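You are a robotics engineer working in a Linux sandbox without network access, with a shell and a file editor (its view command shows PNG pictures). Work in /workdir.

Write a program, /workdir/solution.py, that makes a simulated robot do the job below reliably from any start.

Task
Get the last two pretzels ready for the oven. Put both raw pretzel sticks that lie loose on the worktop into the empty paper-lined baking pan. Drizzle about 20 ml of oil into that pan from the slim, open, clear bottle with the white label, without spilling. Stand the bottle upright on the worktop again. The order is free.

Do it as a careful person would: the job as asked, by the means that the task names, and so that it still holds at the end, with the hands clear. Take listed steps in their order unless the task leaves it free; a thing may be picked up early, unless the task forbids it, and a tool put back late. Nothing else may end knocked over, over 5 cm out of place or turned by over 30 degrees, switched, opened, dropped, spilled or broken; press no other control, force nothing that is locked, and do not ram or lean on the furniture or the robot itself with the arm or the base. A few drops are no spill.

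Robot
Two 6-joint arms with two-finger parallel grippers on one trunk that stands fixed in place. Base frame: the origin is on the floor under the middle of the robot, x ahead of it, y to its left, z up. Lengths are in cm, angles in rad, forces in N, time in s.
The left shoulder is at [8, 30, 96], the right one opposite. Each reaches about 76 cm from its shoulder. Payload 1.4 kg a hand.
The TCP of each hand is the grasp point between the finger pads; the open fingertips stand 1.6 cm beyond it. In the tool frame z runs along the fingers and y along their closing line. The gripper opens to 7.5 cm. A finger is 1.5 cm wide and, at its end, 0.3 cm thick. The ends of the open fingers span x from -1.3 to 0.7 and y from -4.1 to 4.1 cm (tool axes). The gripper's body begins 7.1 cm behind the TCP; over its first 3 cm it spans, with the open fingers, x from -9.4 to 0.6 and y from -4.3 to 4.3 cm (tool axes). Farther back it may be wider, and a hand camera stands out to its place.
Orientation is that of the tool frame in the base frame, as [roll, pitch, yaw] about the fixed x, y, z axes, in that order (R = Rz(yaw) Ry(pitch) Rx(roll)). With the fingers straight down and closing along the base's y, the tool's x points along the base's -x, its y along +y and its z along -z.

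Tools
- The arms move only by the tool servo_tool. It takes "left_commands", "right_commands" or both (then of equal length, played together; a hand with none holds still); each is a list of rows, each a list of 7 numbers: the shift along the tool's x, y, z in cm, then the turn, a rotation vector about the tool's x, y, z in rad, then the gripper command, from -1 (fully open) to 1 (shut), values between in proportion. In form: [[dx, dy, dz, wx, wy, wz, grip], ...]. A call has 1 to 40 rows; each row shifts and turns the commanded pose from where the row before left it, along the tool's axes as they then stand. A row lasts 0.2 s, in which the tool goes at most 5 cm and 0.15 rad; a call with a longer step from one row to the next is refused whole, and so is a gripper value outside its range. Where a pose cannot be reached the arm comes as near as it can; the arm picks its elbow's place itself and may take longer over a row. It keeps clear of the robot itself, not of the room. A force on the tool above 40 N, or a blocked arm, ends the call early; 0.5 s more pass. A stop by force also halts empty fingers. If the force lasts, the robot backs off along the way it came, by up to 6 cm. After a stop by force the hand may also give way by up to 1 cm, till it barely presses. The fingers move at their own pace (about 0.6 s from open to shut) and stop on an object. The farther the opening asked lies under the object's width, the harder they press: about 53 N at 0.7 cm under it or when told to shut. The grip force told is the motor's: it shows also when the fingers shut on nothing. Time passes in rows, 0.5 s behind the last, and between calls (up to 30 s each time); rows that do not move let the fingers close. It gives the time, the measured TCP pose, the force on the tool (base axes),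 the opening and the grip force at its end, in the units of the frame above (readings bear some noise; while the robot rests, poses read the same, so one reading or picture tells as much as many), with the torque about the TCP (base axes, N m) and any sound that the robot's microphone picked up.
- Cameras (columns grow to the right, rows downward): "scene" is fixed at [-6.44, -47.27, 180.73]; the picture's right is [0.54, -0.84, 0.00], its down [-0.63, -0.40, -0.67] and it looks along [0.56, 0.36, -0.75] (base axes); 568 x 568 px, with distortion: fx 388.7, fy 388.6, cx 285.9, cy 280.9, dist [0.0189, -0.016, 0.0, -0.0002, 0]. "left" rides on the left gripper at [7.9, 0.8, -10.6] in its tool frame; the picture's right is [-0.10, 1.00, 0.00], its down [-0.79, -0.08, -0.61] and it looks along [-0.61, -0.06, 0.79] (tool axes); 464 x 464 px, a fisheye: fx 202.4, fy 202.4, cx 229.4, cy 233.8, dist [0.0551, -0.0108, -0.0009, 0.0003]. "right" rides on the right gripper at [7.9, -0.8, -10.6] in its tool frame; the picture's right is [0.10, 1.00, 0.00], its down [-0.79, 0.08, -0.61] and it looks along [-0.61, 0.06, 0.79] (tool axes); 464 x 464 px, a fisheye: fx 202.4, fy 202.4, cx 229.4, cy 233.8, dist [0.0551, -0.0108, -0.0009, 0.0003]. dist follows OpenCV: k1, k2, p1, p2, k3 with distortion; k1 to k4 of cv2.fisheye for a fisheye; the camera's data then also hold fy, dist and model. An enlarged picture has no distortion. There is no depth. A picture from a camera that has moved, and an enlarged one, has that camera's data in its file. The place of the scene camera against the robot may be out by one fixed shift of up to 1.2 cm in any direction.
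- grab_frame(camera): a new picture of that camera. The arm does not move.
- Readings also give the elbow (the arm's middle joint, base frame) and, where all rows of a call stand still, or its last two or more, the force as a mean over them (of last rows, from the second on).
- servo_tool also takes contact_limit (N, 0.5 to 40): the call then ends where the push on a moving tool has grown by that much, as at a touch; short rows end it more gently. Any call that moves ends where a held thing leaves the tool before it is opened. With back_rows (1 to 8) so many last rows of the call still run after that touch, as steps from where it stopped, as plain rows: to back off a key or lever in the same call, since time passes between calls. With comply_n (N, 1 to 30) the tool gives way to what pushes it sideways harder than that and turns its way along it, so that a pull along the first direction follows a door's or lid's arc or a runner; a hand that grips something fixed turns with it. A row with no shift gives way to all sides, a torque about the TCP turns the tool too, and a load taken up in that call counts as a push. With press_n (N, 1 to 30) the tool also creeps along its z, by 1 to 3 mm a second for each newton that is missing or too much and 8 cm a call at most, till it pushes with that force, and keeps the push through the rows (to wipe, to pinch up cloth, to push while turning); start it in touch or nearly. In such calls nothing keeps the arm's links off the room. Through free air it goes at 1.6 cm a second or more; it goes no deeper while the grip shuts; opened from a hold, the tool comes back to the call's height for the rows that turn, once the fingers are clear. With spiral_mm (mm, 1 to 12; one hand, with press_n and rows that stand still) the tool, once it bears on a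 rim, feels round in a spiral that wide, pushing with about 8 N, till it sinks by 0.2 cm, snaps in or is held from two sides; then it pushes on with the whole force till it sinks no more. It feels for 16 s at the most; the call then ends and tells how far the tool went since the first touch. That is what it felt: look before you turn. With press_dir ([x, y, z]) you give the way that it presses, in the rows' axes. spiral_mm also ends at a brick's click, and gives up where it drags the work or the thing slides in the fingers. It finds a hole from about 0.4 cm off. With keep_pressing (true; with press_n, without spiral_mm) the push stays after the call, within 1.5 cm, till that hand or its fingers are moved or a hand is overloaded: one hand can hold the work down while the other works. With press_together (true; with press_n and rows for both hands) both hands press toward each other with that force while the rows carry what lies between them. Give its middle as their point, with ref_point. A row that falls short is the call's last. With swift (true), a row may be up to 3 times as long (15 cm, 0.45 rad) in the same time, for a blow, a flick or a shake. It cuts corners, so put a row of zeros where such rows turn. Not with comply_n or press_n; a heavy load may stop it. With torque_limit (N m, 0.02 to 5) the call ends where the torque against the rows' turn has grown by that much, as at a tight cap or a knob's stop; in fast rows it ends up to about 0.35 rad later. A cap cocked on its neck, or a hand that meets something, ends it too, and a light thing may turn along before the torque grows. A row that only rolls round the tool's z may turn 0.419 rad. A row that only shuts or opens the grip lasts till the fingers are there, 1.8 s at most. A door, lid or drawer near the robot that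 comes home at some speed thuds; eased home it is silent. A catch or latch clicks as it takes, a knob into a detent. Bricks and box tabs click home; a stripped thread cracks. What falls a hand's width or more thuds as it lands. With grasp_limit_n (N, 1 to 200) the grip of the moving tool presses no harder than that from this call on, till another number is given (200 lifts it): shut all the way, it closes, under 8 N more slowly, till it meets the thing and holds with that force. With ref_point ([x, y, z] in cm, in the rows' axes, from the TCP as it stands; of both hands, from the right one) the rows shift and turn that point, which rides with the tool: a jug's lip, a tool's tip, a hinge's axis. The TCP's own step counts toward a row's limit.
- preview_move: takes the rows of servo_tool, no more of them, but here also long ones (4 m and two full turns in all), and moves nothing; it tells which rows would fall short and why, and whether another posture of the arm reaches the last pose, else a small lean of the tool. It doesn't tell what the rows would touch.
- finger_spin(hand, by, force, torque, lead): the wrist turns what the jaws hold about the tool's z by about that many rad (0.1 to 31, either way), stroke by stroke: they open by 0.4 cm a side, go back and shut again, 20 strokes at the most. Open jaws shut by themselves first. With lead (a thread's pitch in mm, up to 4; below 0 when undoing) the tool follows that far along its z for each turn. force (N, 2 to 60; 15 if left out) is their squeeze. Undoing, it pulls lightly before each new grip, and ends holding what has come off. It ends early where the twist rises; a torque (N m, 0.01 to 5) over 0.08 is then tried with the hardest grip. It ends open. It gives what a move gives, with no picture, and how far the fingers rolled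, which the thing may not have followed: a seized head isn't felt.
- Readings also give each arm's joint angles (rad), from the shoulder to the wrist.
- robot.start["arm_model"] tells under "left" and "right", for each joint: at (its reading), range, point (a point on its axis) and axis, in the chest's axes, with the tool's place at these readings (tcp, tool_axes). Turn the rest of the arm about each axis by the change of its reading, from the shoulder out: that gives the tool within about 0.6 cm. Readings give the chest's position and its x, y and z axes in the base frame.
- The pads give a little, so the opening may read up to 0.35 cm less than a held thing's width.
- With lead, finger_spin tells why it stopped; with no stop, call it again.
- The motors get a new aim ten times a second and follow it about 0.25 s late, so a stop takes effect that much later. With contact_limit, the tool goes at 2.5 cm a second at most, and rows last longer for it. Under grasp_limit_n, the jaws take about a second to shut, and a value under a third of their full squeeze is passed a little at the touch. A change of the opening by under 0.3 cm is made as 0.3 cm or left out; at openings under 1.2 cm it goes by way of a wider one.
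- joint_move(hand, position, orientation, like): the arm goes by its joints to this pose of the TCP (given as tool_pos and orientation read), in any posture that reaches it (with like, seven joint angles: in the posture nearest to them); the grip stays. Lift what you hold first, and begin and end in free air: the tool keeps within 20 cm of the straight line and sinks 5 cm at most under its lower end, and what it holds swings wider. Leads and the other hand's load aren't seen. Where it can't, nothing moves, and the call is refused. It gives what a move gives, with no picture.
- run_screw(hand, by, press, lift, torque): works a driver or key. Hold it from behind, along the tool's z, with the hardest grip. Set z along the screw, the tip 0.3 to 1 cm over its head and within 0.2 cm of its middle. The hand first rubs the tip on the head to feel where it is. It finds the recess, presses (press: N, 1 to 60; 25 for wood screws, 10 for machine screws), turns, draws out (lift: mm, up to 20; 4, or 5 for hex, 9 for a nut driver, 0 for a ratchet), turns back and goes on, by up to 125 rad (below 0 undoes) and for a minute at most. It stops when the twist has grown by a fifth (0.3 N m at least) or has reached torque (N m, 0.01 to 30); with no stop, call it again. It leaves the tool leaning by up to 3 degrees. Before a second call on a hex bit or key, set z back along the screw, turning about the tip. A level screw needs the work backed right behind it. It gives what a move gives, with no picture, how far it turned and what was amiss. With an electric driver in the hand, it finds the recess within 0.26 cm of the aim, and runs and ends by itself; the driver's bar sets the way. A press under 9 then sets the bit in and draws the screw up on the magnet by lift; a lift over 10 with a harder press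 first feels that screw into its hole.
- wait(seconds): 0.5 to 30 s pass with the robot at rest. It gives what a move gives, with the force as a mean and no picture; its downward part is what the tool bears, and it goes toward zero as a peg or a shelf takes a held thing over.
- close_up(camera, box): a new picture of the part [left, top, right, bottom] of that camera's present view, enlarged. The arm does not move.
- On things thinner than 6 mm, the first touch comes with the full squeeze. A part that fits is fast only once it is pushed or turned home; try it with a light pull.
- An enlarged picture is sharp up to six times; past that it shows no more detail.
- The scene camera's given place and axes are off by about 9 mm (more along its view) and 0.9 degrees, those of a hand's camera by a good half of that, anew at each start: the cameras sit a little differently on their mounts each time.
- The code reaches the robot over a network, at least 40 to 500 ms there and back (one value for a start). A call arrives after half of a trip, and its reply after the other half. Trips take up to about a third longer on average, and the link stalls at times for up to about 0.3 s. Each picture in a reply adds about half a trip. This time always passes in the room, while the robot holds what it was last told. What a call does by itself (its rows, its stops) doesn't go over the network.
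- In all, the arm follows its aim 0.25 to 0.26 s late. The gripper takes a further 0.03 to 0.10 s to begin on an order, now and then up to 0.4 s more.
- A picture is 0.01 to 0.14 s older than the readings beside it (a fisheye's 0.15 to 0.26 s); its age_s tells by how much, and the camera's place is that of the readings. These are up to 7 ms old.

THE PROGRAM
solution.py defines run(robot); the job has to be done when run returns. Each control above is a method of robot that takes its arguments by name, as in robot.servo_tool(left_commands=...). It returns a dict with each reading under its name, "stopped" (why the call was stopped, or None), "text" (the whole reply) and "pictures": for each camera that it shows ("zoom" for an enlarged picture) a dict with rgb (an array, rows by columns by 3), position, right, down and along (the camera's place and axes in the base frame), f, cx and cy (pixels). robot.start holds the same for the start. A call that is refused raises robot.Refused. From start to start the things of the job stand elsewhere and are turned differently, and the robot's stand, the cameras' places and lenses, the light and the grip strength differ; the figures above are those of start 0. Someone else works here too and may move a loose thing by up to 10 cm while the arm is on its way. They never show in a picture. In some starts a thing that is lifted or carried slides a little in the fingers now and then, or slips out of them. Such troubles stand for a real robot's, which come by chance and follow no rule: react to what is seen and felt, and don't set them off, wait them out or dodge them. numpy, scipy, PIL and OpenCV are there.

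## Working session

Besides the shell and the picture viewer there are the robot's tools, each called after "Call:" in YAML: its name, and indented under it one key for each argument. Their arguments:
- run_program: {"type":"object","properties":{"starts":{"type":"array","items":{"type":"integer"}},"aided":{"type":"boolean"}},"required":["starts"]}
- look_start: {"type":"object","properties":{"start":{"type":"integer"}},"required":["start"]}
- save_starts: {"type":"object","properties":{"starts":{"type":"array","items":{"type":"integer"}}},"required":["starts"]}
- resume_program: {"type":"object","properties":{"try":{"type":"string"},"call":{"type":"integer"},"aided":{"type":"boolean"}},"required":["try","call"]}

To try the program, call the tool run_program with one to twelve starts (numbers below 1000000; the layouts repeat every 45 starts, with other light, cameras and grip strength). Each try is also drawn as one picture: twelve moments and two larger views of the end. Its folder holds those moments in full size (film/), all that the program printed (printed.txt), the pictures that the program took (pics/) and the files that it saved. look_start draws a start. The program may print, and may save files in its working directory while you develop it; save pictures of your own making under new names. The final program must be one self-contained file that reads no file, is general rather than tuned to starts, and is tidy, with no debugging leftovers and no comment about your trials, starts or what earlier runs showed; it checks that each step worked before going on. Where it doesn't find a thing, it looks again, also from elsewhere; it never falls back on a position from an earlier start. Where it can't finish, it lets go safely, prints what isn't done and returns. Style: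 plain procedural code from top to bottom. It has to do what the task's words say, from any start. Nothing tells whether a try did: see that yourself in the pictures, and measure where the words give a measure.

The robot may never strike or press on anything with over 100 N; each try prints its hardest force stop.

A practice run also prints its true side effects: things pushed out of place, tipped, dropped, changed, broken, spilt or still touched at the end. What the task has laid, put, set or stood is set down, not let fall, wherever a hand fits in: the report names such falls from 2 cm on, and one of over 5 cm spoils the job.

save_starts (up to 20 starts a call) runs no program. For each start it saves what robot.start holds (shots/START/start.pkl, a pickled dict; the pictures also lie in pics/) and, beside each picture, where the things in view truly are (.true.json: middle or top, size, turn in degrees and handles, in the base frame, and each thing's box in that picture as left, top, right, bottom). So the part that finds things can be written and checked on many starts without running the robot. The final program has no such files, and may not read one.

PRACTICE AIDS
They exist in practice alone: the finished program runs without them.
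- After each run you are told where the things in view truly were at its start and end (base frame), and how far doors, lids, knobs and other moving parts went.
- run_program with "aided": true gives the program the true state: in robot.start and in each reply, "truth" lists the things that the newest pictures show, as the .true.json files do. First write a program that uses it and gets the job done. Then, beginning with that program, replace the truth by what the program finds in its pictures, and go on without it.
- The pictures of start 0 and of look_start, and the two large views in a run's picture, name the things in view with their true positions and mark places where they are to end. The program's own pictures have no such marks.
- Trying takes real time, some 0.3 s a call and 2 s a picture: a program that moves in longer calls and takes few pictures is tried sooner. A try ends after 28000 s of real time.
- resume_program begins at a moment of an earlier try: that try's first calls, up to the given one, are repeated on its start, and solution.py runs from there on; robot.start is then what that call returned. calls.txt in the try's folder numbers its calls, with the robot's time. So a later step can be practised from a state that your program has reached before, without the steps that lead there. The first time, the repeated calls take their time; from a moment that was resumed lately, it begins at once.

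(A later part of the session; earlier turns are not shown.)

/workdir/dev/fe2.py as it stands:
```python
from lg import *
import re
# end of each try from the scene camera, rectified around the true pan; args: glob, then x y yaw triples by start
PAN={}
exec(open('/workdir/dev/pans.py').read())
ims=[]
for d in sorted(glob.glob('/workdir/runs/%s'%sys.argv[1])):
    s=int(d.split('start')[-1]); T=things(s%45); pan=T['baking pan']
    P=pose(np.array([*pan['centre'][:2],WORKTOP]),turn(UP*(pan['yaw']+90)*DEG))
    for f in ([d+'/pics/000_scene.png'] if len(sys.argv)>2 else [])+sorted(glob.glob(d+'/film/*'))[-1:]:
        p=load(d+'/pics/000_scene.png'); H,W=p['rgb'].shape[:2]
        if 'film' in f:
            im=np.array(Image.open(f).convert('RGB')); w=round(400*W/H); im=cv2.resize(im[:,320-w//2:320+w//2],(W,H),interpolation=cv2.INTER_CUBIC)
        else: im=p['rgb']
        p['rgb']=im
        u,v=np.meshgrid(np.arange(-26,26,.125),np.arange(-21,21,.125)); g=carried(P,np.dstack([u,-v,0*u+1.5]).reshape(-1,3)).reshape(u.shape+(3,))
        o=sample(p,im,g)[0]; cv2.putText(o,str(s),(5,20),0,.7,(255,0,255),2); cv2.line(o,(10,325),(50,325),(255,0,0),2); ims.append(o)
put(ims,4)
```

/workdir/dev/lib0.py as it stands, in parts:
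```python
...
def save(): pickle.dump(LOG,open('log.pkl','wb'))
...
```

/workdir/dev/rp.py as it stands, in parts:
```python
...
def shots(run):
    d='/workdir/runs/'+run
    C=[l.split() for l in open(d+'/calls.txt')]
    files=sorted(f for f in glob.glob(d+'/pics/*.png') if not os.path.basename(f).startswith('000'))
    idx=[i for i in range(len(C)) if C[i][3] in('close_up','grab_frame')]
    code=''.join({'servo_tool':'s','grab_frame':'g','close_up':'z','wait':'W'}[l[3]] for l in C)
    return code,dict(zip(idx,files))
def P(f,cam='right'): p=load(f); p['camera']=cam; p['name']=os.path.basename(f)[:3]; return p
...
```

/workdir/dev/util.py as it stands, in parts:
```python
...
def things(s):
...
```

```bash
cd /workdir; sed -n 215,557p src/f_job.py
```

```text
def carry_stick(job, hand, take, lay, kept):
    """Bring the stick over a free place in the pan, or else back; gives the pose for laying it down."""
    for _ in range(3):
        if not ferry(job, hand, lay):
            break
        pan = job.pan
        check_pan(job, hand)
        if same_pan(job.pan, pan, 2):
            return lay
        plan = plan_transfer(hand, take[None], job.laid + kept, job.pan, job.bottle)
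        if plan is None:
            break
        lay = plan[1]
    ferry(job, hand, take)
    return take


def release_stick(job, hand, low):
    """Open the fingers a little, lift them clear, and shut them gently to wipe off dough that clings to one."""
    set_opening(job, hand, RELEASED, 3, grasp_limit_n=200)
    above = backed(tool(job, hand), 6.5)
    above = raised(hand, above, job.pan, job.bottle, above[2, 3])
    glide(job, hand, above)
    for _ in range(3):
        for opening, rows, force in ((0.0, 10, DOUGH_GRIP), (FULL_OPENING, 3, 200)):
            job.opening[hand] = opening
            follow(job, {hand: [above] * rows}, grasp_limit_n=force)
        if not dough_clings(look(job, hand), tool(job, hand), low[:3, 3]):
            break
    glide(job, hand, raised(hand, low, job.pan, job.bottle))


def put_down(job, hand, low):
    """Lower the stick till it lies, and let go; fingers that have lost it stay above it."""
    if job.reading[hand + "_opening"] < PINCHED + 0.1:
        low = shifted(low, 2.5 * UP)
    glide(job, hand, laying(low))
    if not follow(job, {hand: timed(lambda share: laying(low, share), 2.0)}):
        glide(job, hand, low, 1.5)
    release_stick(job, hand, low)


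def move_stick(job, loose):
    """One try at bringing the first of the loose sticks into the pan."""
    plan = plan_sticks(loose, job.laid, job.pan, job.bottle)
    if plan is None:
        return False
    hand, kept = plan
    job.tries += 1
    make_room(job, hand)
    lined_up = line_up(job, hand, loose[0], kept)
    if lined_up is None:
        return False
    stick, picture, take, lay = lined_up
    sag = pick_stick(job, hand, stick, picture, take)
    if sag is None:
        release_stick(job, hand, take)
        return False
    lay = carry_stick(job, hand, take, lay, kept)
    put_down(job, hand, shifted(lay, (sag + STICK_DROP) * UP))
    laid = [dough for dough in find_dough(look(job, hand))
            if lies_in(job.pan, dough) and stick_gap(lay[:3, 3], [dough]) < 4.5]
    job.laid += laid[:1]
    return bool(laid)


def lay_sticks(job):
    """Bring the sticks in one by one, and look from elsewhere whenever something isn't found or a try fails."""
    view = 0
    for _ in range(12):
        pictures = survey(job, view)
        loose = job.settled and loose_sticks(job, pictures)
        if len(job.laid) == 2:
            return
        if not loose or not (locate_bottle(job, pictures) or job.bottle is not None or view > 3):
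            view += 1
        elif not move_stick(job, loose):
            job.missed.append(loose[0].middle)
            view += 1
        job.opening = dict.fromkeys(SIDE, FULL_OPENING)


# ---------------------------------------------------------------- taking and returning the bottle

def bottle_pose(foot, axis, ahead):
    """The pose of a bottle with this foot and axis, its x turned to what is ahead."""
    y = unit(np.cross(axis, ahead))
    return pose(foot, np.column_stack([np.cross(y, axis), y, axis]))


def track_bottle(job, hold):
    """An enlarged picture of the held bottle's foot, and the bottle's pose or None; notes sliding in the fingers."""
    picture = look(job, hold.hand, hold.box)
    expected = camera_pose(picture) @ np.linalg.inv(camera_pose(hold.seen[0])) @ hold.seen[1]
    found, now = follow_label(picture, expected, hold.seen), tool(job, hold.hand)
    hold.tracked = found is not None
    if not hold.tracked:
        return picture, None
    bottle = bottle_pose(found[:3, 3], found[:3, 2], now[:3, 2])
    hold.held = np.linalg.inv(now) @ bottle
    if found is not expected:
        hold.seen = picture, bottle
    return picture, bottle


def close_in(job, hand, azimuth, dip):
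    """Bring the open fingers around the bottle, looking at each step; gives the bottle's pose, or None."""
    grasp, bottle = side_grasp(job.bottle, azimuth, dip), pose(job.bottle, np.eye(3))
    if not travel(job, {hand: stood_off(grasp, STAND_OFF)}):
        return None
    for ahead, allowed in ((6.0, 3.0), (2.5, 1.8), (0.0, 1.2)):
        found = sight_bottle(job, look(job, hand), bottle[:3, 3])
        if found is None:
            job.bottle_seen = False
            break
        bottle = bottle_pose(*found, heading(azimuth))
        aim = bottle @ side_grasp(np.zeros(3), 0.0, dip)
        aim[2, 3] = np.clip(aim[2, 3], grasp[2, 3] - 0.5, grasp[2, 3] + 2)
        job.bottle = np.append(aim[:2, 3], WORKTOP)
        if length((aim - grasp)[:2, 3]) > allowed or not fits(hand, aim, slack=0.06):
            break
        grasp = aim
        if not (glide(job, hand, stood_off(grasp, ahead + 0.5), 2.0) and glide(job, hand, stood_off(grasp, ahead))):
            break
    else:
        return bottle
    back_away(job, hand, grasp)
    return None


def back_away(job, hand, grasp):
    """Draw the open fingers back from the bottle, a little higher, so that the camera clears flat things."""
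    for back in (2.5, 6.0, STAND_OFF):
        if dot((grasp - tool(job, hand))[:3, 3], heading(bearing(grasp[:3, 2]))) < back:
            glide(job, hand, shifted(stood_off(grasp, back), 1.5 * UP), 2.0)


def let_go(job, hand):
    set_opening(job, hand, FULL_OPENING)
    back_away(job, hand, tool(job, hand))


def take_bottle(job):
    """Grip the bottle around its label; gives the hold, or None."""
    for _ in range(4):
        plan = job.bottle_seen and plan_side_grasp(job.bottle, job.pan, job.laid, job.failed)
        if not plan:
            break
        hand = plan[0]
        make_room(job, hand)
        bottle = close_in(job, *plan)
        if bottle is None:
            job.failed.append(plan[1])
            continue
        set_opening(job, hand, 0.0, 6, grasp_limit_n=BOTTLE_GRIP)
        if lost_bottle(job):
            let_go(job, hand)
            continue
        box = box_around(look(job, hand), carried(bottle, [1.7 * UP])[0], 4.8)
        picture = look(job, hand, box)
        foot, axis, match = max((fit_bottle(picture, bottle[:3, 3], bottle[:3, 2], gaps, (1, 0, 1.5, 0), lean)
                                 for gaps, lean in (((0.1, 0.04), 0.02), ((0.6, 0.25, 0.1, 0.04), 0.06))),
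                                key=lambda fit: fit[2])
        if match < 0.38:
            let_go(job, hand)
            continue
        home = bottle_pose(foot, axis, tool(job, hand)[:3, 2])
        return SimpleNamespace(hand=hand, box=box, home=home, seen=(picture, home), tracked=True,
                               held=np.linalg.inv(tool(job, hand)) @ home)
    return None


def carry_bottle(job, hold, bottle, height=0.0):
    """Lead the held bottle straight to this pose, or so high above it, and see how it sits in the fingers there."""
    arrived = glide(job, hold.hand, lifted(hold.hand, bottle @ np.linalg.inv(hold.held), height))
    return arrived and not lost_bottle(job) and track_bottle(job, hold)[1] is not None


def stand_bottle(job, hold):
    """Set the bottle down where it stood and let go; says whether it is seen standing.

    A bottle that has slid too far to be tracked hangs lower, so it is carried higher and lowered by feel.
    """
    for height in (BOTTLE_LIFT, 2.5, 0.8):
        if not hold.tracked:
            away = length((tool(job, hold.hand) @ hold.held - hold.home)[:2, 3]) > 5
            height = BOTTLE_LIFT + away * LONG_SLIDE
        if not lost_bottle(job):
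            carry_bottle(job, hold, hold.home, height)
    if not lost_bottle(job):
        touch_down(job, hold.hand, 3, 22, -UP)
    let_go(job, hold.hand)
    return sight_bottle(job, look(job, hold.hand), hold.home[:3, 3]) is not None


# ---------------------------------------------------------------- pouring

def tilt_of(job, hold):
    return np.arccos(np.clip((tool(job, hold.hand) @ hold.held)[2, 2], -1, 1)) + hold.misread


def tilting(hold, first, last, twist=0.11):
    """The tool's way that takes the bottle from one tilt to another over the spout's spot."""
    def poses(share):
        return pouring(hold.spout, first + share * (last - first) - hold.misread) @ np.linalg.inv(hold.held)

    return timed(poses, twist=twist)


def tilt_bottle(job, hold, tilt):
    arrived = persist(job, lambda: {hold.hand: tilting(hold, tilt_of(job, hold), tilt)})
    return arrived and not lost_bottle(job)


def pour_portion(job, hold, tilt, rest):
    """Tip the bottle to the tilt for the time of a portion and back to rest, in one move."""
    tipping = tilting(hold, tilt_of(job, hold), tilt, 0.07)
    staying = tipping[-1:].repeat(round(PORTION_TIME / 0.2) - 2, 0)
    path = np.concatenate([tipping, staying, tilting(hold, tilt, rest)])
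    return follow(job, {hold.hand: path}) or tilt_bottle(job, hold, rest)


def find_vertical(job, hold):
    """Learn by how much the arm misreads the tilt, which decides the flow; says whether that worked."""
    pictures = []
    for tilt in PLUMB_TILTS:
        if not tilt_bottle(job, hold, tilt):
            return False
        pictures.append(look(job, hold.hand))
    hold.up, support = plumb_line(pictures)
    axis = (tool(job, hold.hand) @ hold.held)[:3, 2]
    hold.misread = np.arccos(axis @ hold.up) - np.arccos(axis[2])
    return support > 2.5


def read_gauge(job, hold, tilt):
    """What the bottle holds, gauged at this tilt, and the match; or None."""
    if abs(tilt_of(job, hold) - tilt) > 3 * DEG and not tilt_bottle(job, hold, tilt):
        return None
    order(job, "wait", seconds=1.2)
    picture, bottle = track_bottle(job, hold)
    if bottle is None:
        return None
    level, match = oil_level(picture, bottle[:3, 3], bottle[:3, 2], hold.up)
    volume = volume_below(np.arccos(bottle[:3, 2] @ hold.up), level)
    return SimpleNamespace(tilt=tilt, volume=volume, match=match, held=hold.held) if match > 0.45 else None


def first_gauges(job, hold):
    """The gaugings before pouring that agree with one another, the clearest first."""
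    gauges = [gauge for gauge in (read_gauge(job, hold, tilt) for tilt in GAUGE_TILTS) if gauge]
    gauges = [gauge for gauge in gauges if abs(gauge.volume - np.median([each.volume for each in gauges])) < 8]
    return sorted(gauges, key=lambda gauge: 0.3 * abs(gauge.tilt - 69 * DEG) - min(gauge.match, 0.65))


def oil_gone(job, hold, gauges):
    """What has left the bottle since those gaugings, read at the same tilt; or None."""
    for first in gauges:
        now = read_gauge(job, hold, first.tilt)
        if now and -6 < first.volume - now.volume < 60:
            return first.volume - now.volume
    return None


def over_pan(job, hold):
    """Whether the spout's spot still lies well within the pan."""
    check_pan(job, hold.hand)
    return rim_gap(job.pan, hold.spout.spot) > 6


def drizzle(job, hold):
    """Pour in ever smaller portions, gauging what is left in the bottle after each and learning how it flows."""
    gauges = find_vertical(job, hold) and first_gauges(job, hold)
    if not gauges:
        return
    flows, held = guess_flows(np.median([gauge.volume for gauge in gauges]), job.poured), gauges[0].held
    for _ in range(16):
        if job.poured > OIL_WANTED - 1 or not over_pan(job, hold):
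            break
        tilt = next_tilt(flows)
        if not tilt_bottle(job, hold, tilt - 8 * DEG):
            break
        gone = oil_gone(job, hold, gauges) if pour_portion(job, hold, tilt, gauges[0].tilt) else None
        note_portion(flows, tilt, gone, length((hold.held - held)[:3, 3]))
        job.poured, held = flows.poured.mean(), hold.held
        if gone is None:
            break


def oil_missing(job):
    return OIL_WANTED - job.poured > 2.5


def use_bottle(job):
    """One try at pouring the oil and standing the bottle back."""
    hold = take_bottle(job)
    if hold is None:
        return
    is_up = carry_bottle(job, hold, hold.home, BOTTLE_LIFT)
    for sides in ((-1, 1), (-1, 1), (1, -1)):
        hold.spout = is_up and oil_missing(job) and plan_spout(hold.hand, hold.held, job.pan, job.laid, sides)
        if not hold.spout:
            break
        hold.spout.spot[2] += np.clip(hold.home[2, 3] - WORKTOP, 0, 2.5)
        hold.misread = 0.0
        if not carry_bottle(job, hold, pouring(hold.spout, np.array(0.0))):
            break
        if over_pan(job, hold):
            drizzle(job, hold)
            tilt_bottle(job, hold, 0.0)
    job.bottle_seen = stand_bottle(job, hold)


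def pour_oil(job):
    """Use the bottle till the oil is in the pan and the bottle is seen standing again."""
    for view in range(1, 9):
        job.bottle_seen = locate_bottle(job, survey(job, view))
        if job.bottle_seen and job.settled and oil_missing(job):
            use_bottle(job)
        if job.bottle_seen and not oil_missing(job):
            return


# ---------------------------------------------------------------- the job

def run(robot):
    job = SimpleNamespace(robot=robot, reading=robot.start, opening=dict.fromkeys(SIDE, FULL_OPENING), mount={},
                          pan=None, settled=False, tries=0, laid=[], missed=[], bottle=None, bottle_seen=False,
                          failed=[], poured=0.0)
    job.pan = agreed_pan([find_pan(dict(robot.start["pictures"]["scene"], camera="scene"))])
    rise(job)
    lay_sticks(job)
    pour_oil(job)
    travel(job, {hand: lookout(hand, 0.0) for hand in SIDE})

    print("Sticks laid in the pan: %d. Oil poured: %.1f ml." % (len(job.laid), job.poured))
    if len(job.laid) < 2:
        print("Not done: %d of the two sticks could not be laid in the pan." % (2 - len(job.laid)))
    if oil_missing(job):
        print("Not done: about %.0f ml of oil are still missing." % (OIL_WANTED - job.poured))
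    if not job.bottle_seen:
        print("Not done: the bottle was not seen standing upright at the end.")
```

```bash
cd /workdir; cat src/d_plan.py; cat dev/rp.py | head -60
```

```text
# ---------------------------------------------------------------- planning

def pinch(place, angle, lean, cant):
    """The tool astride a stick, fingertips on the worktop: leaning along the stick, canted across it."""
    axes = turn(along(cant, heading(angle))) @ pointing(angle, np.pi / 2 - lean)
    tips = np.array([[x, y, 1.6] for x in (-0.8, 0.7) for y in (-2.0, 2.0)])
    height = WORKTOP - (axes[..., 2, :] @ tips.T).min(-1)
    middle = place * [1, 1, 0] + PINCH_AHEAD * heading(angle) + STICK_MIDDLE * UP
    return pose(middle + along((height - STICK_MIDDLE) / axes[..., 2, 2], axes[..., 2]), axes)


def ahead_of(poses):
    return unit(np.cross(poses[..., :3, 1], UP))


def lean_of(poses):
    return np.arcsin(dot(poses[..., :3, 2], ahead_of(poses)))


def laying(low, share=0.0):
    """The tool's arc down to this pose, about the stick's longer end, which lands first and mustn't shove the paper.

    The tool starts tipped back, so that the shorter end lands late and flat and doesn't jam.
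    """
    flat, rest = 9 * DEG, 63 * DEG * (1 - share)
    arc = along(np.cos(flat + rest) - np.cos(flat), ahead_of(low)) + along(np.sin(flat + rest) - np.sin(flat), UP)
    tipped = turn(along(0.4 * rest, np.cross(ahead_of(low), UP)))
    return pose(low[..., :3, 3] + LONG_END * arc, tipped @ low[..., :3, :3])


def stick_points(middle, angle):
    return middle[..., None, :] + along(np.linspace(-STICK_HALF, STICK_HALF, 7), heading(angle)[..., None, :])


def rim_gap(pan, points):
    return (PAN_FLOOR_HALF - np.abs(in_pan_axes(pan, points))).min(-1)


def stick_gap(points, sticks):
    gaps = np.full(points.shape[:-1], 30.0)
    for stick in sticks:
        gaps = np.minimum(gaps, length((points[..., None, :] - stick.points)[..., :2]).min(-1))
    return gaps


def strain(hand, poses):
    """A cost for canted fingers and for a nearly straight elbow, with which the arm is least exact."""
    return (poses[..., 2, 1] / 0.25) ** 2 + 3 * np.maximum(0, 0.9 - joints(hand, poses)[..., 2])


def backed(poses, height):
    """The tool lifted within the plane midway between its fingers."""
    up = UP - poses[2, 1] * poses[:3, 1]
    return shifted(poses, height * up / up[2])


def raised(hand, low, pan, bottle, height=HOVER_HEIGHT):
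    """The pose lifted to the height, the fingers swung outward as little as the arm needs."""
    hinge = np.cross(heading(bearing(low[:3, 3] - arm_base(hand))), UP)
    options = pose(np.append(low[:2, 3], height), turn(along(np.arange(0, 55, 3) * DEG, hinge)) @ low[:3, :3])
    bend = np.minimum(joints(hand, options)[:, 2], LEAST_BEND + 0.12)
    return options[np.where(fits(hand, options, pan, bottle), bend, 0).argmax()]


def workable(hand, low, pan, bottle):
    """Whether the arm reaches these poses and can lift the tool straight off them."""
    return fits(hand, low, pan, bottle) & fits(hand, shifted(low, 4 * UP), slack=0.07)


def pinches(hand, stick, pan, bottle):
    """The poses in which the hand can take the stick."""
    flip, lean, cant = combinations([0, np.pi], np.arange(-24, 49, 6) * DEG, np.arange(-36, 37, 3) * DEG)
    poses = pinch(stick.middle, stick.angle + flip, lean, cant)
    return poses[workable(hand, poses, pan, bottle)]


def berths(pan, laid):
    """Places for a stick in the pan, with a cost for lying askew, near the rim or near laid sticks.

    A limp stick bows to one side as it lands, so its middle needs more room than its ends.
    """
    u, v, yaw = combinations(np.arange(-12, 12.1, 1.5), np.arange(-7.5, 7.6, 1.5), np.arange(0, 180, 15) * DEG)
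    middle, angle = carried(pan, np.column_stack([u, v, 0 * u])), yaw + bearing(pan[:3, 0])
    points = stick_points(middle, angle)
    rim, gap = rim_gap(pan, points).min(-1), stick_gap(points, laid).min(-1)
    cost = 0.6 * np.maximum(0, 4.5 - rim) ** 2 + 0.6 * np.maximum(0, 8.5 - rim_gap(pan, middle)) ** 2
    cost += crowding(gap) + 0.3 * np.abs(np.sin(2 * yaw))
    room = (rim > 1.5) & (stick_gap(middle, laid) > 4)
    return middle[room], angle[room], cost[room]


def crowding(gap):
    return 0.5 * np.maximum(0, 6.5 - gap) ** 2


def transfers(hand, takes, places, pan, bottle):
    """For each place in the pan: the least cost, and the poses for taking a stick and laying it there."""
    middle, angle, cost = places
    flip, dip = combinations([0, np.pi], np.arange(86, 35, -5) * DEG)
    angle = angle[:, None] + flip
    fingers = pointing(bearing(middle - arm_base(hand))[:, None], dip)[..., 2]
    lean = np.arcsin(dot(fingers, heading(angle)))
    cant = np.arctan2(dot(fingers, heading(angle + np.pi / 2)), -fingers[..., 2])
    lays = pinch(middle[:, None], angle, lean, cant)
    good = workable(hand, shifted(lays, STICK_DROP * UP), pan, bottle) & (np.abs(cant) < 38 * DEG)
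    good &= fits(hand, laying(lays), pan, bottle, 0.07)
    if not good.any() or not len(takes):
        return np.full(len(middle), np.inf), lays[:, 0], lays[:, 0]
    slant = np.abs(lean[good][:, None] - lean_of(takes))
    twist = np.abs(joints(hand, lays[good])[:, None, 5] - joints(hand, takes)[:, 5])
    pairs = strain(hand, takes) + 0.6 * strain(hand, lays[good])[:, None] + (slant / (13 * DEG)) ** 2 + 0.6 * twist
    total, take = np.full(good.shape, np.inf), np.zeros(good.shape, int)
    total[good], take[good] = pairs.min(1), pairs.argmin(1)
    best = np.arange(len(middle)), total.argmin(1)
    return cost + total[best], takes[take[best]], lays[best]


def plan_sticks(loose, laid, pan, bottle):
    """The hand for the first loose stick, and the place to keep free for the second; or None."""
    places = berths(pan, laid)
    costs = [np.array([transfers(hand, pinches(hand, stick, pan, bottle), places, pan, bottle)[0] for hand in SIDE])
             for stick in loose]
    if not np.isfinite(costs[0]).any():
        return None
    first, kept = costs[0].min(0).argmin(), []
    if len(loose) > 1 and np.isfinite(costs[1]).any():
        points = stick_points(*places[:2])
        gaps = np.array([length(points[:, :, None] - each).min((1, 2)) for each in points])
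        total = costs[0].min(0)[:, None] + costs[1].min(0) + crowding(gaps - LAY_SCATTER)
        first, second = np.unravel_index(total.argmin(), total.shape)
        kept = [SimpleNamespace(points=points[second])]
    return list(SIDE)[costs[0][:, first].argmin()], kept


def plan_transfer(hand, takes, others, pan, bottle):
    """The best of these poses for taking a stick, and the pose for laying it down; or None."""
    cost, take, lay = transfers(hand, takes, berths(pan, others), pan, bottle)
    return (take[cost.argmin()], lay[cost.argmin()]) if np.isfinite(cost).any() else None


def side_grasp(foot, azimuth, dip):
    """The tool around the label, so high that its camera sees the band of oil from just above."""
    return pose(foot + along(3.9 + 7.9 * np.cos(dip) - 10.6 * np.sin(dip), UP), pointing(azimuth, dip))


def stood_off(grasp, back):
    """The tool drawn back level; once clear of the bottle it rises, and dips enough to keep the foot in view."""
    back, fingers = np.asarray(back, float), grasp[:3, 2]
    clear = np.maximum(0, back - 6) / (STAND_OFF - 6)
    nod = turn(along(clear * max(0, 15 * DEG + np.arcsin(fingers[2])), grasp[:3, 1]))
    return pose(grasp[:3, 3] - along(back, heading(bearing(fingers))) + along(4.2 * clear, UP), nod @ grasp[:3, :3])


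def lifted(hand, grasp, height):
    """The tool lifted, and drawn back as far as it takes to keep the elbow bent."""
    options = shifted(grasp, height * (UP - along(np.linspace(0, 0.7, 8), heading(bearing(grasp[:3, 2])))))
    return options[np.append(joints(hand, options)[:-1, 2] > 0.85, True).argmax()]


def pouring(spout, tilt):
    """Poses of the bottle, tilted toward the spout's spot and just clear of the pan."""
    toward = heading(spout.azimuth + spout.side * 70 * DEG)
    sine, cosine = np.sin(tilt), np.cos(tilt)
    foot = spout.spot - along(BOTTLE_HEIGHT * sine + 12 * cosine ** 2, toward)
    foot[..., 2] = spout.spot[2] + BOTTLE_LIFT + BOTTLE_RADIUS * sine - np.minimum(0, 17 * cosine)
    return pose(foot, turn(along(tilt, np.cross(UP, toward))) @ turn(spout.azimuth * UP))


def plan_spout(hand, held, pan, laid, sides=(-1, 1)):
    """Where and from which side to pour with the bottle held so in the hand, or None."""
    u, v = combinations(np.arange(-8, 8.1, 2), np.arange(-4, 4.1, 2))
    spots = carried(pan, np.column_stack([u, v, 0 * u]))
    merit = (np.minimum(rim_gap(pan, spots), 10.5) + 0.5 * np.minimum(stick_gap(spots, laid), 6)
             - 0.02 * length(spots - arm_base(hand)))
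    tilts = np.append(np.array([0, 25, 50, 70, 90]) * DEG, MOST_TILT)
    for side, least_bend in zip(*combinations(np.array(sides) * SIDE[hand], [0.9, 0.0])):
        for spot in spots[np.argsort(-merit)]:
            for skew in np.array([-12, -22, -2, -32, 8, 18]) * DEG:
                spout = SimpleNamespace(spot=spot, side=side, azimuth=bearing(spot - arm_base(hand)) + side * skew)
                way = pouring(spout, tilts) @ np.linalg.inv(held)
                if fits(hand, way, pan, slack=0.13).all() and joints(hand, way)[:, 2].min() > least_bend:
                    return spout
    return None


def plan_side_grasp(foot, pan, laid, failed):
    """Hand, azimuth and dip for taking the bottle so that it can be poured from, or None; shuns failed azimuths."""
    choices = []
    for hand in SIDE:
        for skew, dip in zip(*combinations(np.arange(-50, 51, 10) * DEG, np.arange(20, 4, -5) * DEG)):
            azimuth = bearing(foot - arm_base(hand)) + skew
            grasp = side_grasp(foot, azimuth, dip)
            way = np.concatenate([stood_off(grasp, [-0.5, 3, 6, 9, STAND_OFF]), [lifted(hand, grasp, BOTTLE_LIFT)]])
            if fits(hand, way, pan).all():
                near_pan = max(0, 11 + rim_gap(pan, carried(way[:3], [[7.9, 0, -10.6]])).max())
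                cost = abs(skew) / 0.26 - dip / 0.09 + length(foot - arm_base(hand)) / 10 + near_pan / 2
                cost += sum(abs(azimuth - each) < 0.15 for each in failed)
                choices.append((cost + 3 * strain(hand, way[0]), hand, azimuth, dip))
    for _, hand, azimuth, dip in sorted(choices):
        if plan_spout(hand, np.linalg.inv(side_grasp(foot, azimuth, dip)) @ pose(foot, turn(azimuth * UP)), pan, laid):
            return hand, azimuth, dip
    return None


def plan_route(hand, start, goal, pan, bottle):
    """Rows from start to goal: direct if that is clear, else drawn in and raised on the way."""
    first, last = (lookout(hand, bearing(p[:3, 3] - arm_base(hand))) for p in (start, goal))
    for stops in ([], [last], [first], [first, last]):
        stops = [start] + stops + [goal]
        path = np.concatenate([swung(hand, a, b) for a, b in zip(stops, stops[1:])])
        between = (length(path[:, :3, 3] - start[:3, 3]) > 3) & (length(path[:, :3, 3] - goal[:3, 3]) > 3)
        clear = fits(hand, path, pan, bottle, 0.0) & (path[:, 2, 3] > min(start[2, 3], goal[2, 3]) - 1.5)
        if clear[between].all():
            break
    return path


from lg import *
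def shots(run):
    d='/workdir/runs/'+run
    C=[l.split() for l in open(d+'/calls.txt')]
    files=sorted(f for f in glob.glob(d+'/pics/*.png') if not os.path.basename(f).startswith('000'))
    idx=[i for i in range(len(C)) if C[i][3] in('close_up','grab_frame')]
    code=''.join({'servo_tool':'s','grab_frame':'g','close_up':'z','wait':'W'}[l[3]] for l in C)
    return code,dict(zip(idx,files))
def P(f,cam='right'): p=load(f); p['camera']=cam; p['name']=os.path.basename(f)[:3]; return p
def toolz(p,cam):
    s=1 if cam=='left' else -1
    return np.array([p['right'],p['down'],p['along']]).T@unit(np.array([0.0,-0.61,0.79]))
def start_hold(run):
    code,F=shots(run); w=code.index('W'); g=code.rindex('sgzs',0,w)+1
    cam=os.path.basename(F[g])[4:-4]
    near=np.array([*things(int(run.split('start')[1])%45)['oil bottle']['centre'][:2],WORKTOP])
    z0=code.rindex('z',0,g); g0=code.rindex('g',0,z0)
    foot,axis,_=find_bottles(P(F[g0],cam),near)[0]
    foot,axis,m=fit_bottle(P(F[z0],cam),foot,axis,(0.3,0.12,0.05))
    pic=P(F[g+1],cam)
    foot,axis,match=max((fit_bottle(pic,foot,axis,gaps,(1,0,1.5,0),lean) for gaps,lean in (((0.1,0.04),0.02),((0.6,0.25,0.1,0.04),0.06))),key=lambda f:f[2])
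    tz=toolz(P(F[g],cam),cam)
    return code,F,cam,g+1,pic,bottle_pose(foot,axis,tz),match,camera_pose(pic)[:3,:3].T@tz
def replay(run,mode,H=None,verbose=False):
    code,F,cam,first,pic,home,match,tz=H or start_hold(run); seen=(pic,home); out=[]
    rel0=np.linalg.inv(camera_pose(pic))@home; slid=''
    for i in sorted(F):
        if i<=first: continue
        if code[i:i+3] in('gsW','gWz') and code[i-4:i+1]=='gsgsg':
            up,sup=plumb_line([P(F[i-2],cam),P(F[i],cam)]); out.append('UP')
        if code[i]!='z' or code[i-1]=='g': continue
        p=P(F[i],cam); exp=camera_pose(p)@np.linalg.inv(camera_pose(seen[0]))@seen[1]
        b=follow_label(p,exp,seen)
        if b is None: out.append('lost'); continue
        if b is not exp:
            if mode>=2:
                f,a,m=fit_bottle(p,b[:3,3],b[:3,2],(0.08,0.04),(1,0,1.5,0),0.02); dd=np.linalg.inv(b)@np.append(f,1)
                slid='[fit dy%.2f dx%.2f m%.2f]'%(dd[1],dd[0],m)
                if mode==3: b=bottle_pose(f,a,b[:3,0])
            if mode>=1: b=bottle_pose(b[:3,3],b[:3,2],camera_pose(p)[:3,:3]@tz)
            seen=p,b; d=np.linalg.inv(rel0)@np.linalg.inv(camera_pose(p))@b
            out.append('S(%.1f,%.2f,%.1f)'%tuple(d[:3,3])+slid)
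        if code[i-1]=='W':
            level,m=oil_level(p,b[:3,3],b[:3,2],up); t=np.arccos(b[:3,2]@up)
            out.append(('%.0f:'%(t/DEG) if abs(t/DEG-69)>3 else '')+'%.1f'%volume_below(t,level))
    return ' '.join(out)
if __name__=='__main__':
  for run in sys.argv[2:]:
    H=start_hold(run)
    for mode in sys.argv[1]: print(run,mode,replay(run,int(mode),H),flush=True)
```

```bash
cd /workdir/dev; cat > /tmp/q1.py <<'E'
import sys; sys.path.insert(0,'/workdir/dev')
from rp import *
from PIL import Image
run='047_start393075'
code,F=shots(run)
print(code[75:135])
ims=[]
for i in sorted(F):
    if 104<=i<=133:
        p=P(F[i]); print(i+1,os.path.basename(F[i]),np.round(p['position'],1),np.round(p['along'],2))
        ims.append(Image.open(F[i]).convert('RGB').resize((380,380)))
W=5; H=(len(ims)+W-1)//W
m=Image.new('RGB',(380*W,380*H))
for k,im in enumerate(ims): m.paste(im,(380*(k%W),380*(k//W)))
m.save('/tmp/m.png')
E
python3 /tmp/q1.py; python3 -c "
from lg import *
t=things(0)
for k in t: print(k,t[k].get('centre'))
" | head
```

```text
gzssgzssgzssgzzzsssssgzssgzssgzzsssgzszszszszszsssssgzsgggsg
105 127_right.png [ 41.1 -56.2  96.6] [ 0.9 -0.1  0.3]
106 128_zoom.png [ 41.1 -56.2  96.6] [ 0.9 -0.1  0.3]
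107 129_zoom.png [ 41.1 -56.2  96.6] [ 0.9 -0.1  0.3]
111 134_right.png [ 43.8 -56.3  96.7] [ 0.9 -0.1  0.3]
112 135_zoom.png [ 43.8 -56.3  96.7] [ 0.9 -0.1  0.3]
114 137_zoom.png [ 43.6 -56.  100.1] [ 1.  -0.1  0.3]
116 139_zoom.png [ 43.2 -31.7 102.9] [1.  0.1 0.3]
118 142_zoom.png [ 44.4 -54.9 106.2] [ 0.9 -0.   0.3]
120 144_zoom.png [ 43.9 -56.3 102.7] [ 0.9 -0.1  0.3]
122 146_zoom.png [ 43.8 -56.3 101.8] [ 0.9 -0.1  0.3]
128 153_right.png [ 32.4 -55.  105.7] [ 0.9 -0.   0.4]
129 154_zoom.png [ 32.4 -55.  105.7] [ 0.9 -0.   0.4]
131 157_right.png [ 14.7 -28.2 120.1] [ 0.9  0.3 -0. ]
132 158_left.png [ 14.6  29.  120.1] [ 1.  -0.2 -0. ]
133 159_scene.png [ 36.8  48.7 187.2] [ 0.1 -0.5 -0.8]
baking pan [58.0, -24.7, 92.7]
oil bottle [56.6, -57.0, 102.1]
worktop None
parchment sheet [57.4, -24.1, 92.7]
gap cover strip [65.1, 20.2, 91.2]
cutlery drawer [62.5, -52.2, 77.0]
utensil drawer [62.4, -4.4, 77.0]
oven door [39.9, 59.6, 57.2]
oil bottle cap [57.0, -65.0, 92.5]Traceback (most recent call last):
  File "<string>", line 4, in <module>
    for k in t: print(k,t[k].get('centre'))
                        ^^^^^^^^
AttributeError: 'list' object has no attribute 'get'
```

View /tmp/m.png

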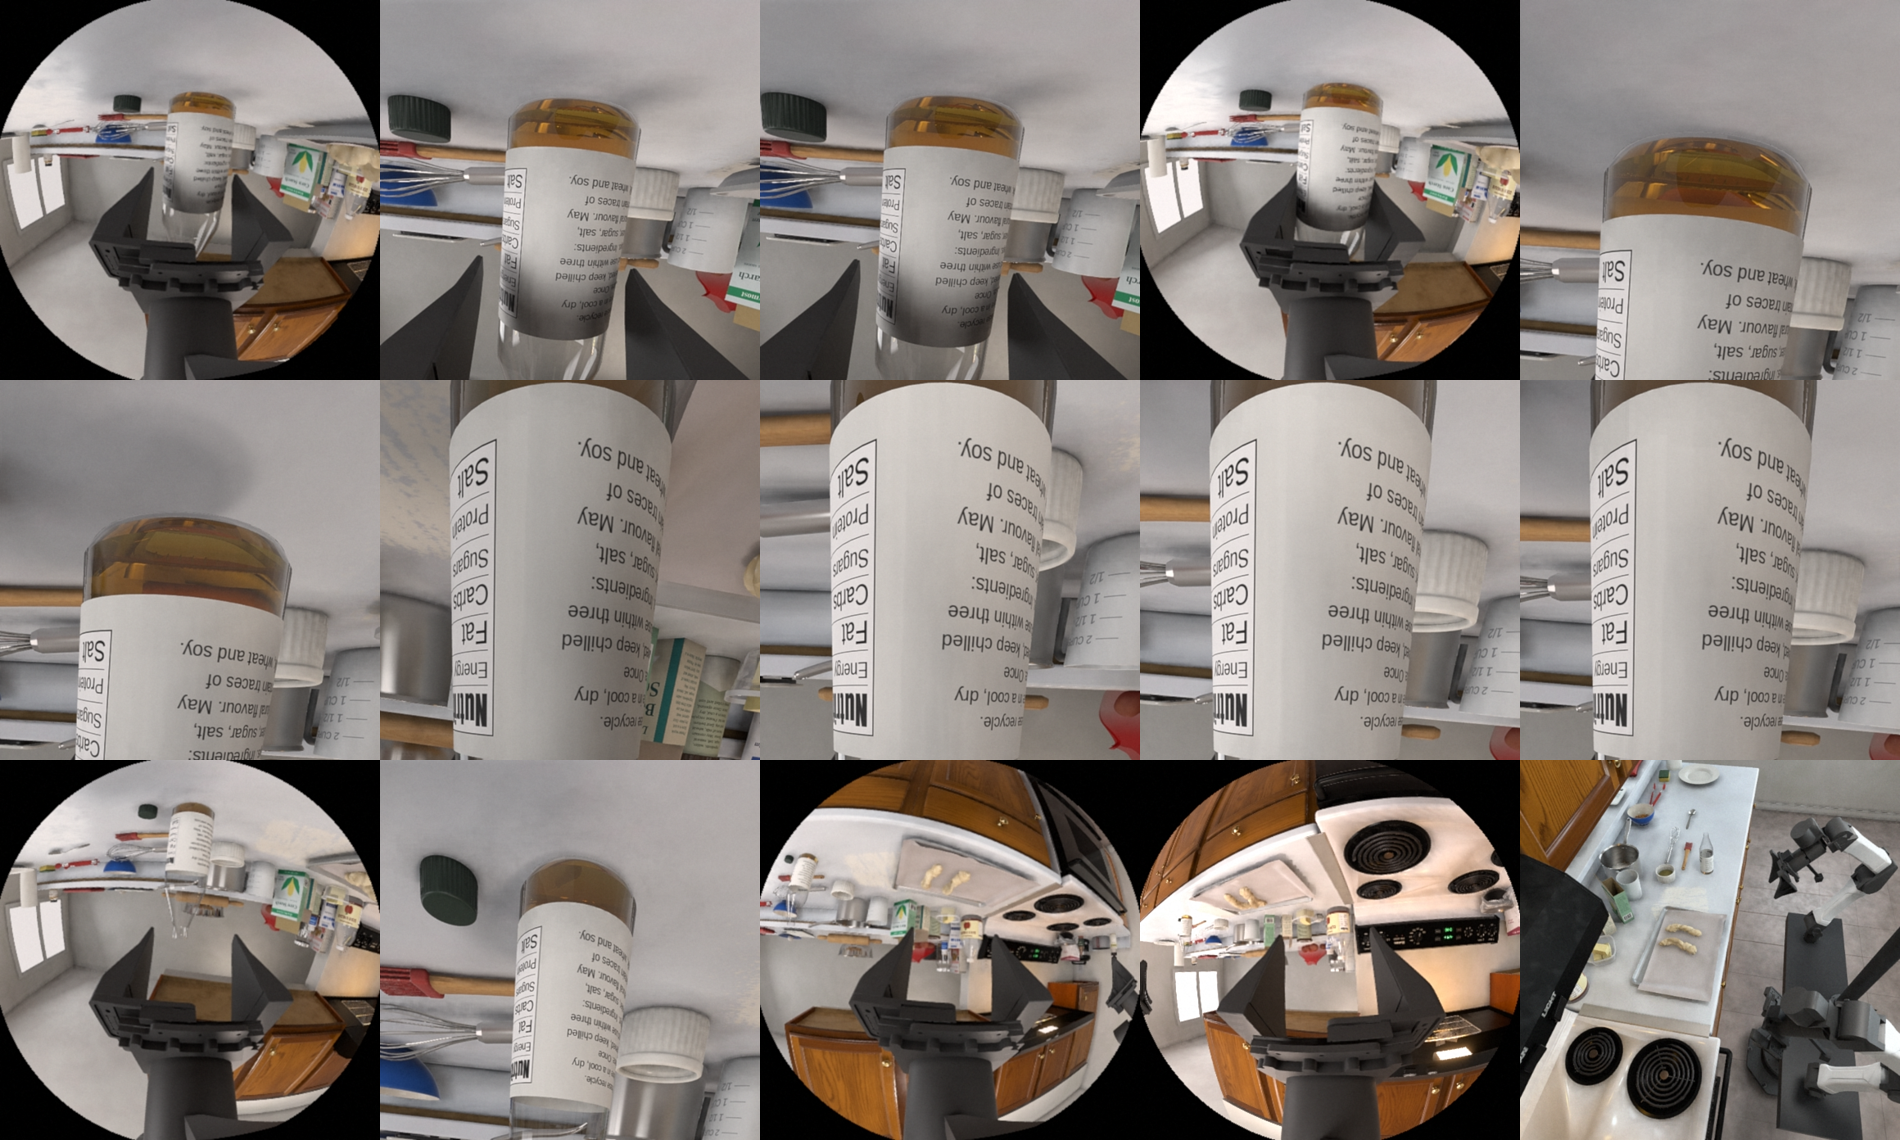

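```bash
cd /workdir/dev; python3 fe2.py '047*' | tail -15; grep -n "^[A-Z_, ]* = " ../src/a_geo.py | cut -c1-170
```

```text
11:UP = np.array([0.0, 0.0, 1.0])
12:DEG = np.pi / 180
15:WORKTOP = 91.8
16:OIL_WANTED = 20.0
17:PAPER_HALF = np.array([20.0, 13.5])
18:PAN_FLOOR_HALF = np.array([17.5, 12.0])
19:PAPER_EDGE = WORKTOP + 2.0
20:STICK_HALF = 7.8
21:STICK_MIDDLE = WORKTOP + 1.3
22:BOTTLE_RADIUS, BOTTLE_HEIGHT = 3.12, 20.7
23:LABEL_LOW, LABEL_HIGH = 1.87, 10.4
24:BORE_AT, BORE = [0.1, 0.62, 12.9, 18.8, 20.7], [2.58, 2.97, 2.97, 1.05, 1.05]
27:SIDE = {"left": 1, "right": -1}
28:UPPER_ARM, FOREARM, WRIST_LINK, ELBOW_OFFSET = 26.4, 25.23, 7.35, 0.24
29:WRIST_TO_TCP = np.array([4.43, 0.0, 16.78])
30:JOINT_LOW = np.array([-2.5, -1.536, 0.3, -1.536, -1.536, -2.06])
31:JOINT_HIGH = np.array([2.5, 2.06, 3.054, 1.536, 1.536, 2.06])
32:LEAST_BEND, FULL_OPENING = 0.6, 7.5
35:VIEWS = np.array([(15, -10), (0, -35), (35, 10), (-15, -55), (55, -20)]) * DEG
36:HOVER_HEIGHT, CARRY_HEIGHT, STICK_DROP = WORKTOP + 12, WORKTOP + 19.5, 0.8
37:PINCH_AHEAD, LONG_END, LAY_SCATTER = 1.0, 8.8, 3.0
38:ASTRIDE, BESIDE, PINCHED, RELEASED = 5.4, 3.4, 0.7, 4.2
39:DOUGH_GRIP, BOTTLE_GRIP = 2.5, 30
40:STAND_OFF, BOTTLE_LIFT, LONG_SLIDE = 12.0, 5.5, 4.5
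41:PLUMB_TILTS, GAUGE_TILTS, MOST_TILT = np.array([62, 75]) * DEG, np.array([80, 74, 68, 62]) * DEG, 104 * DEG
42:PORTION_TIME, TILT_NOISE = 3.0, 0.2 * DEG
```

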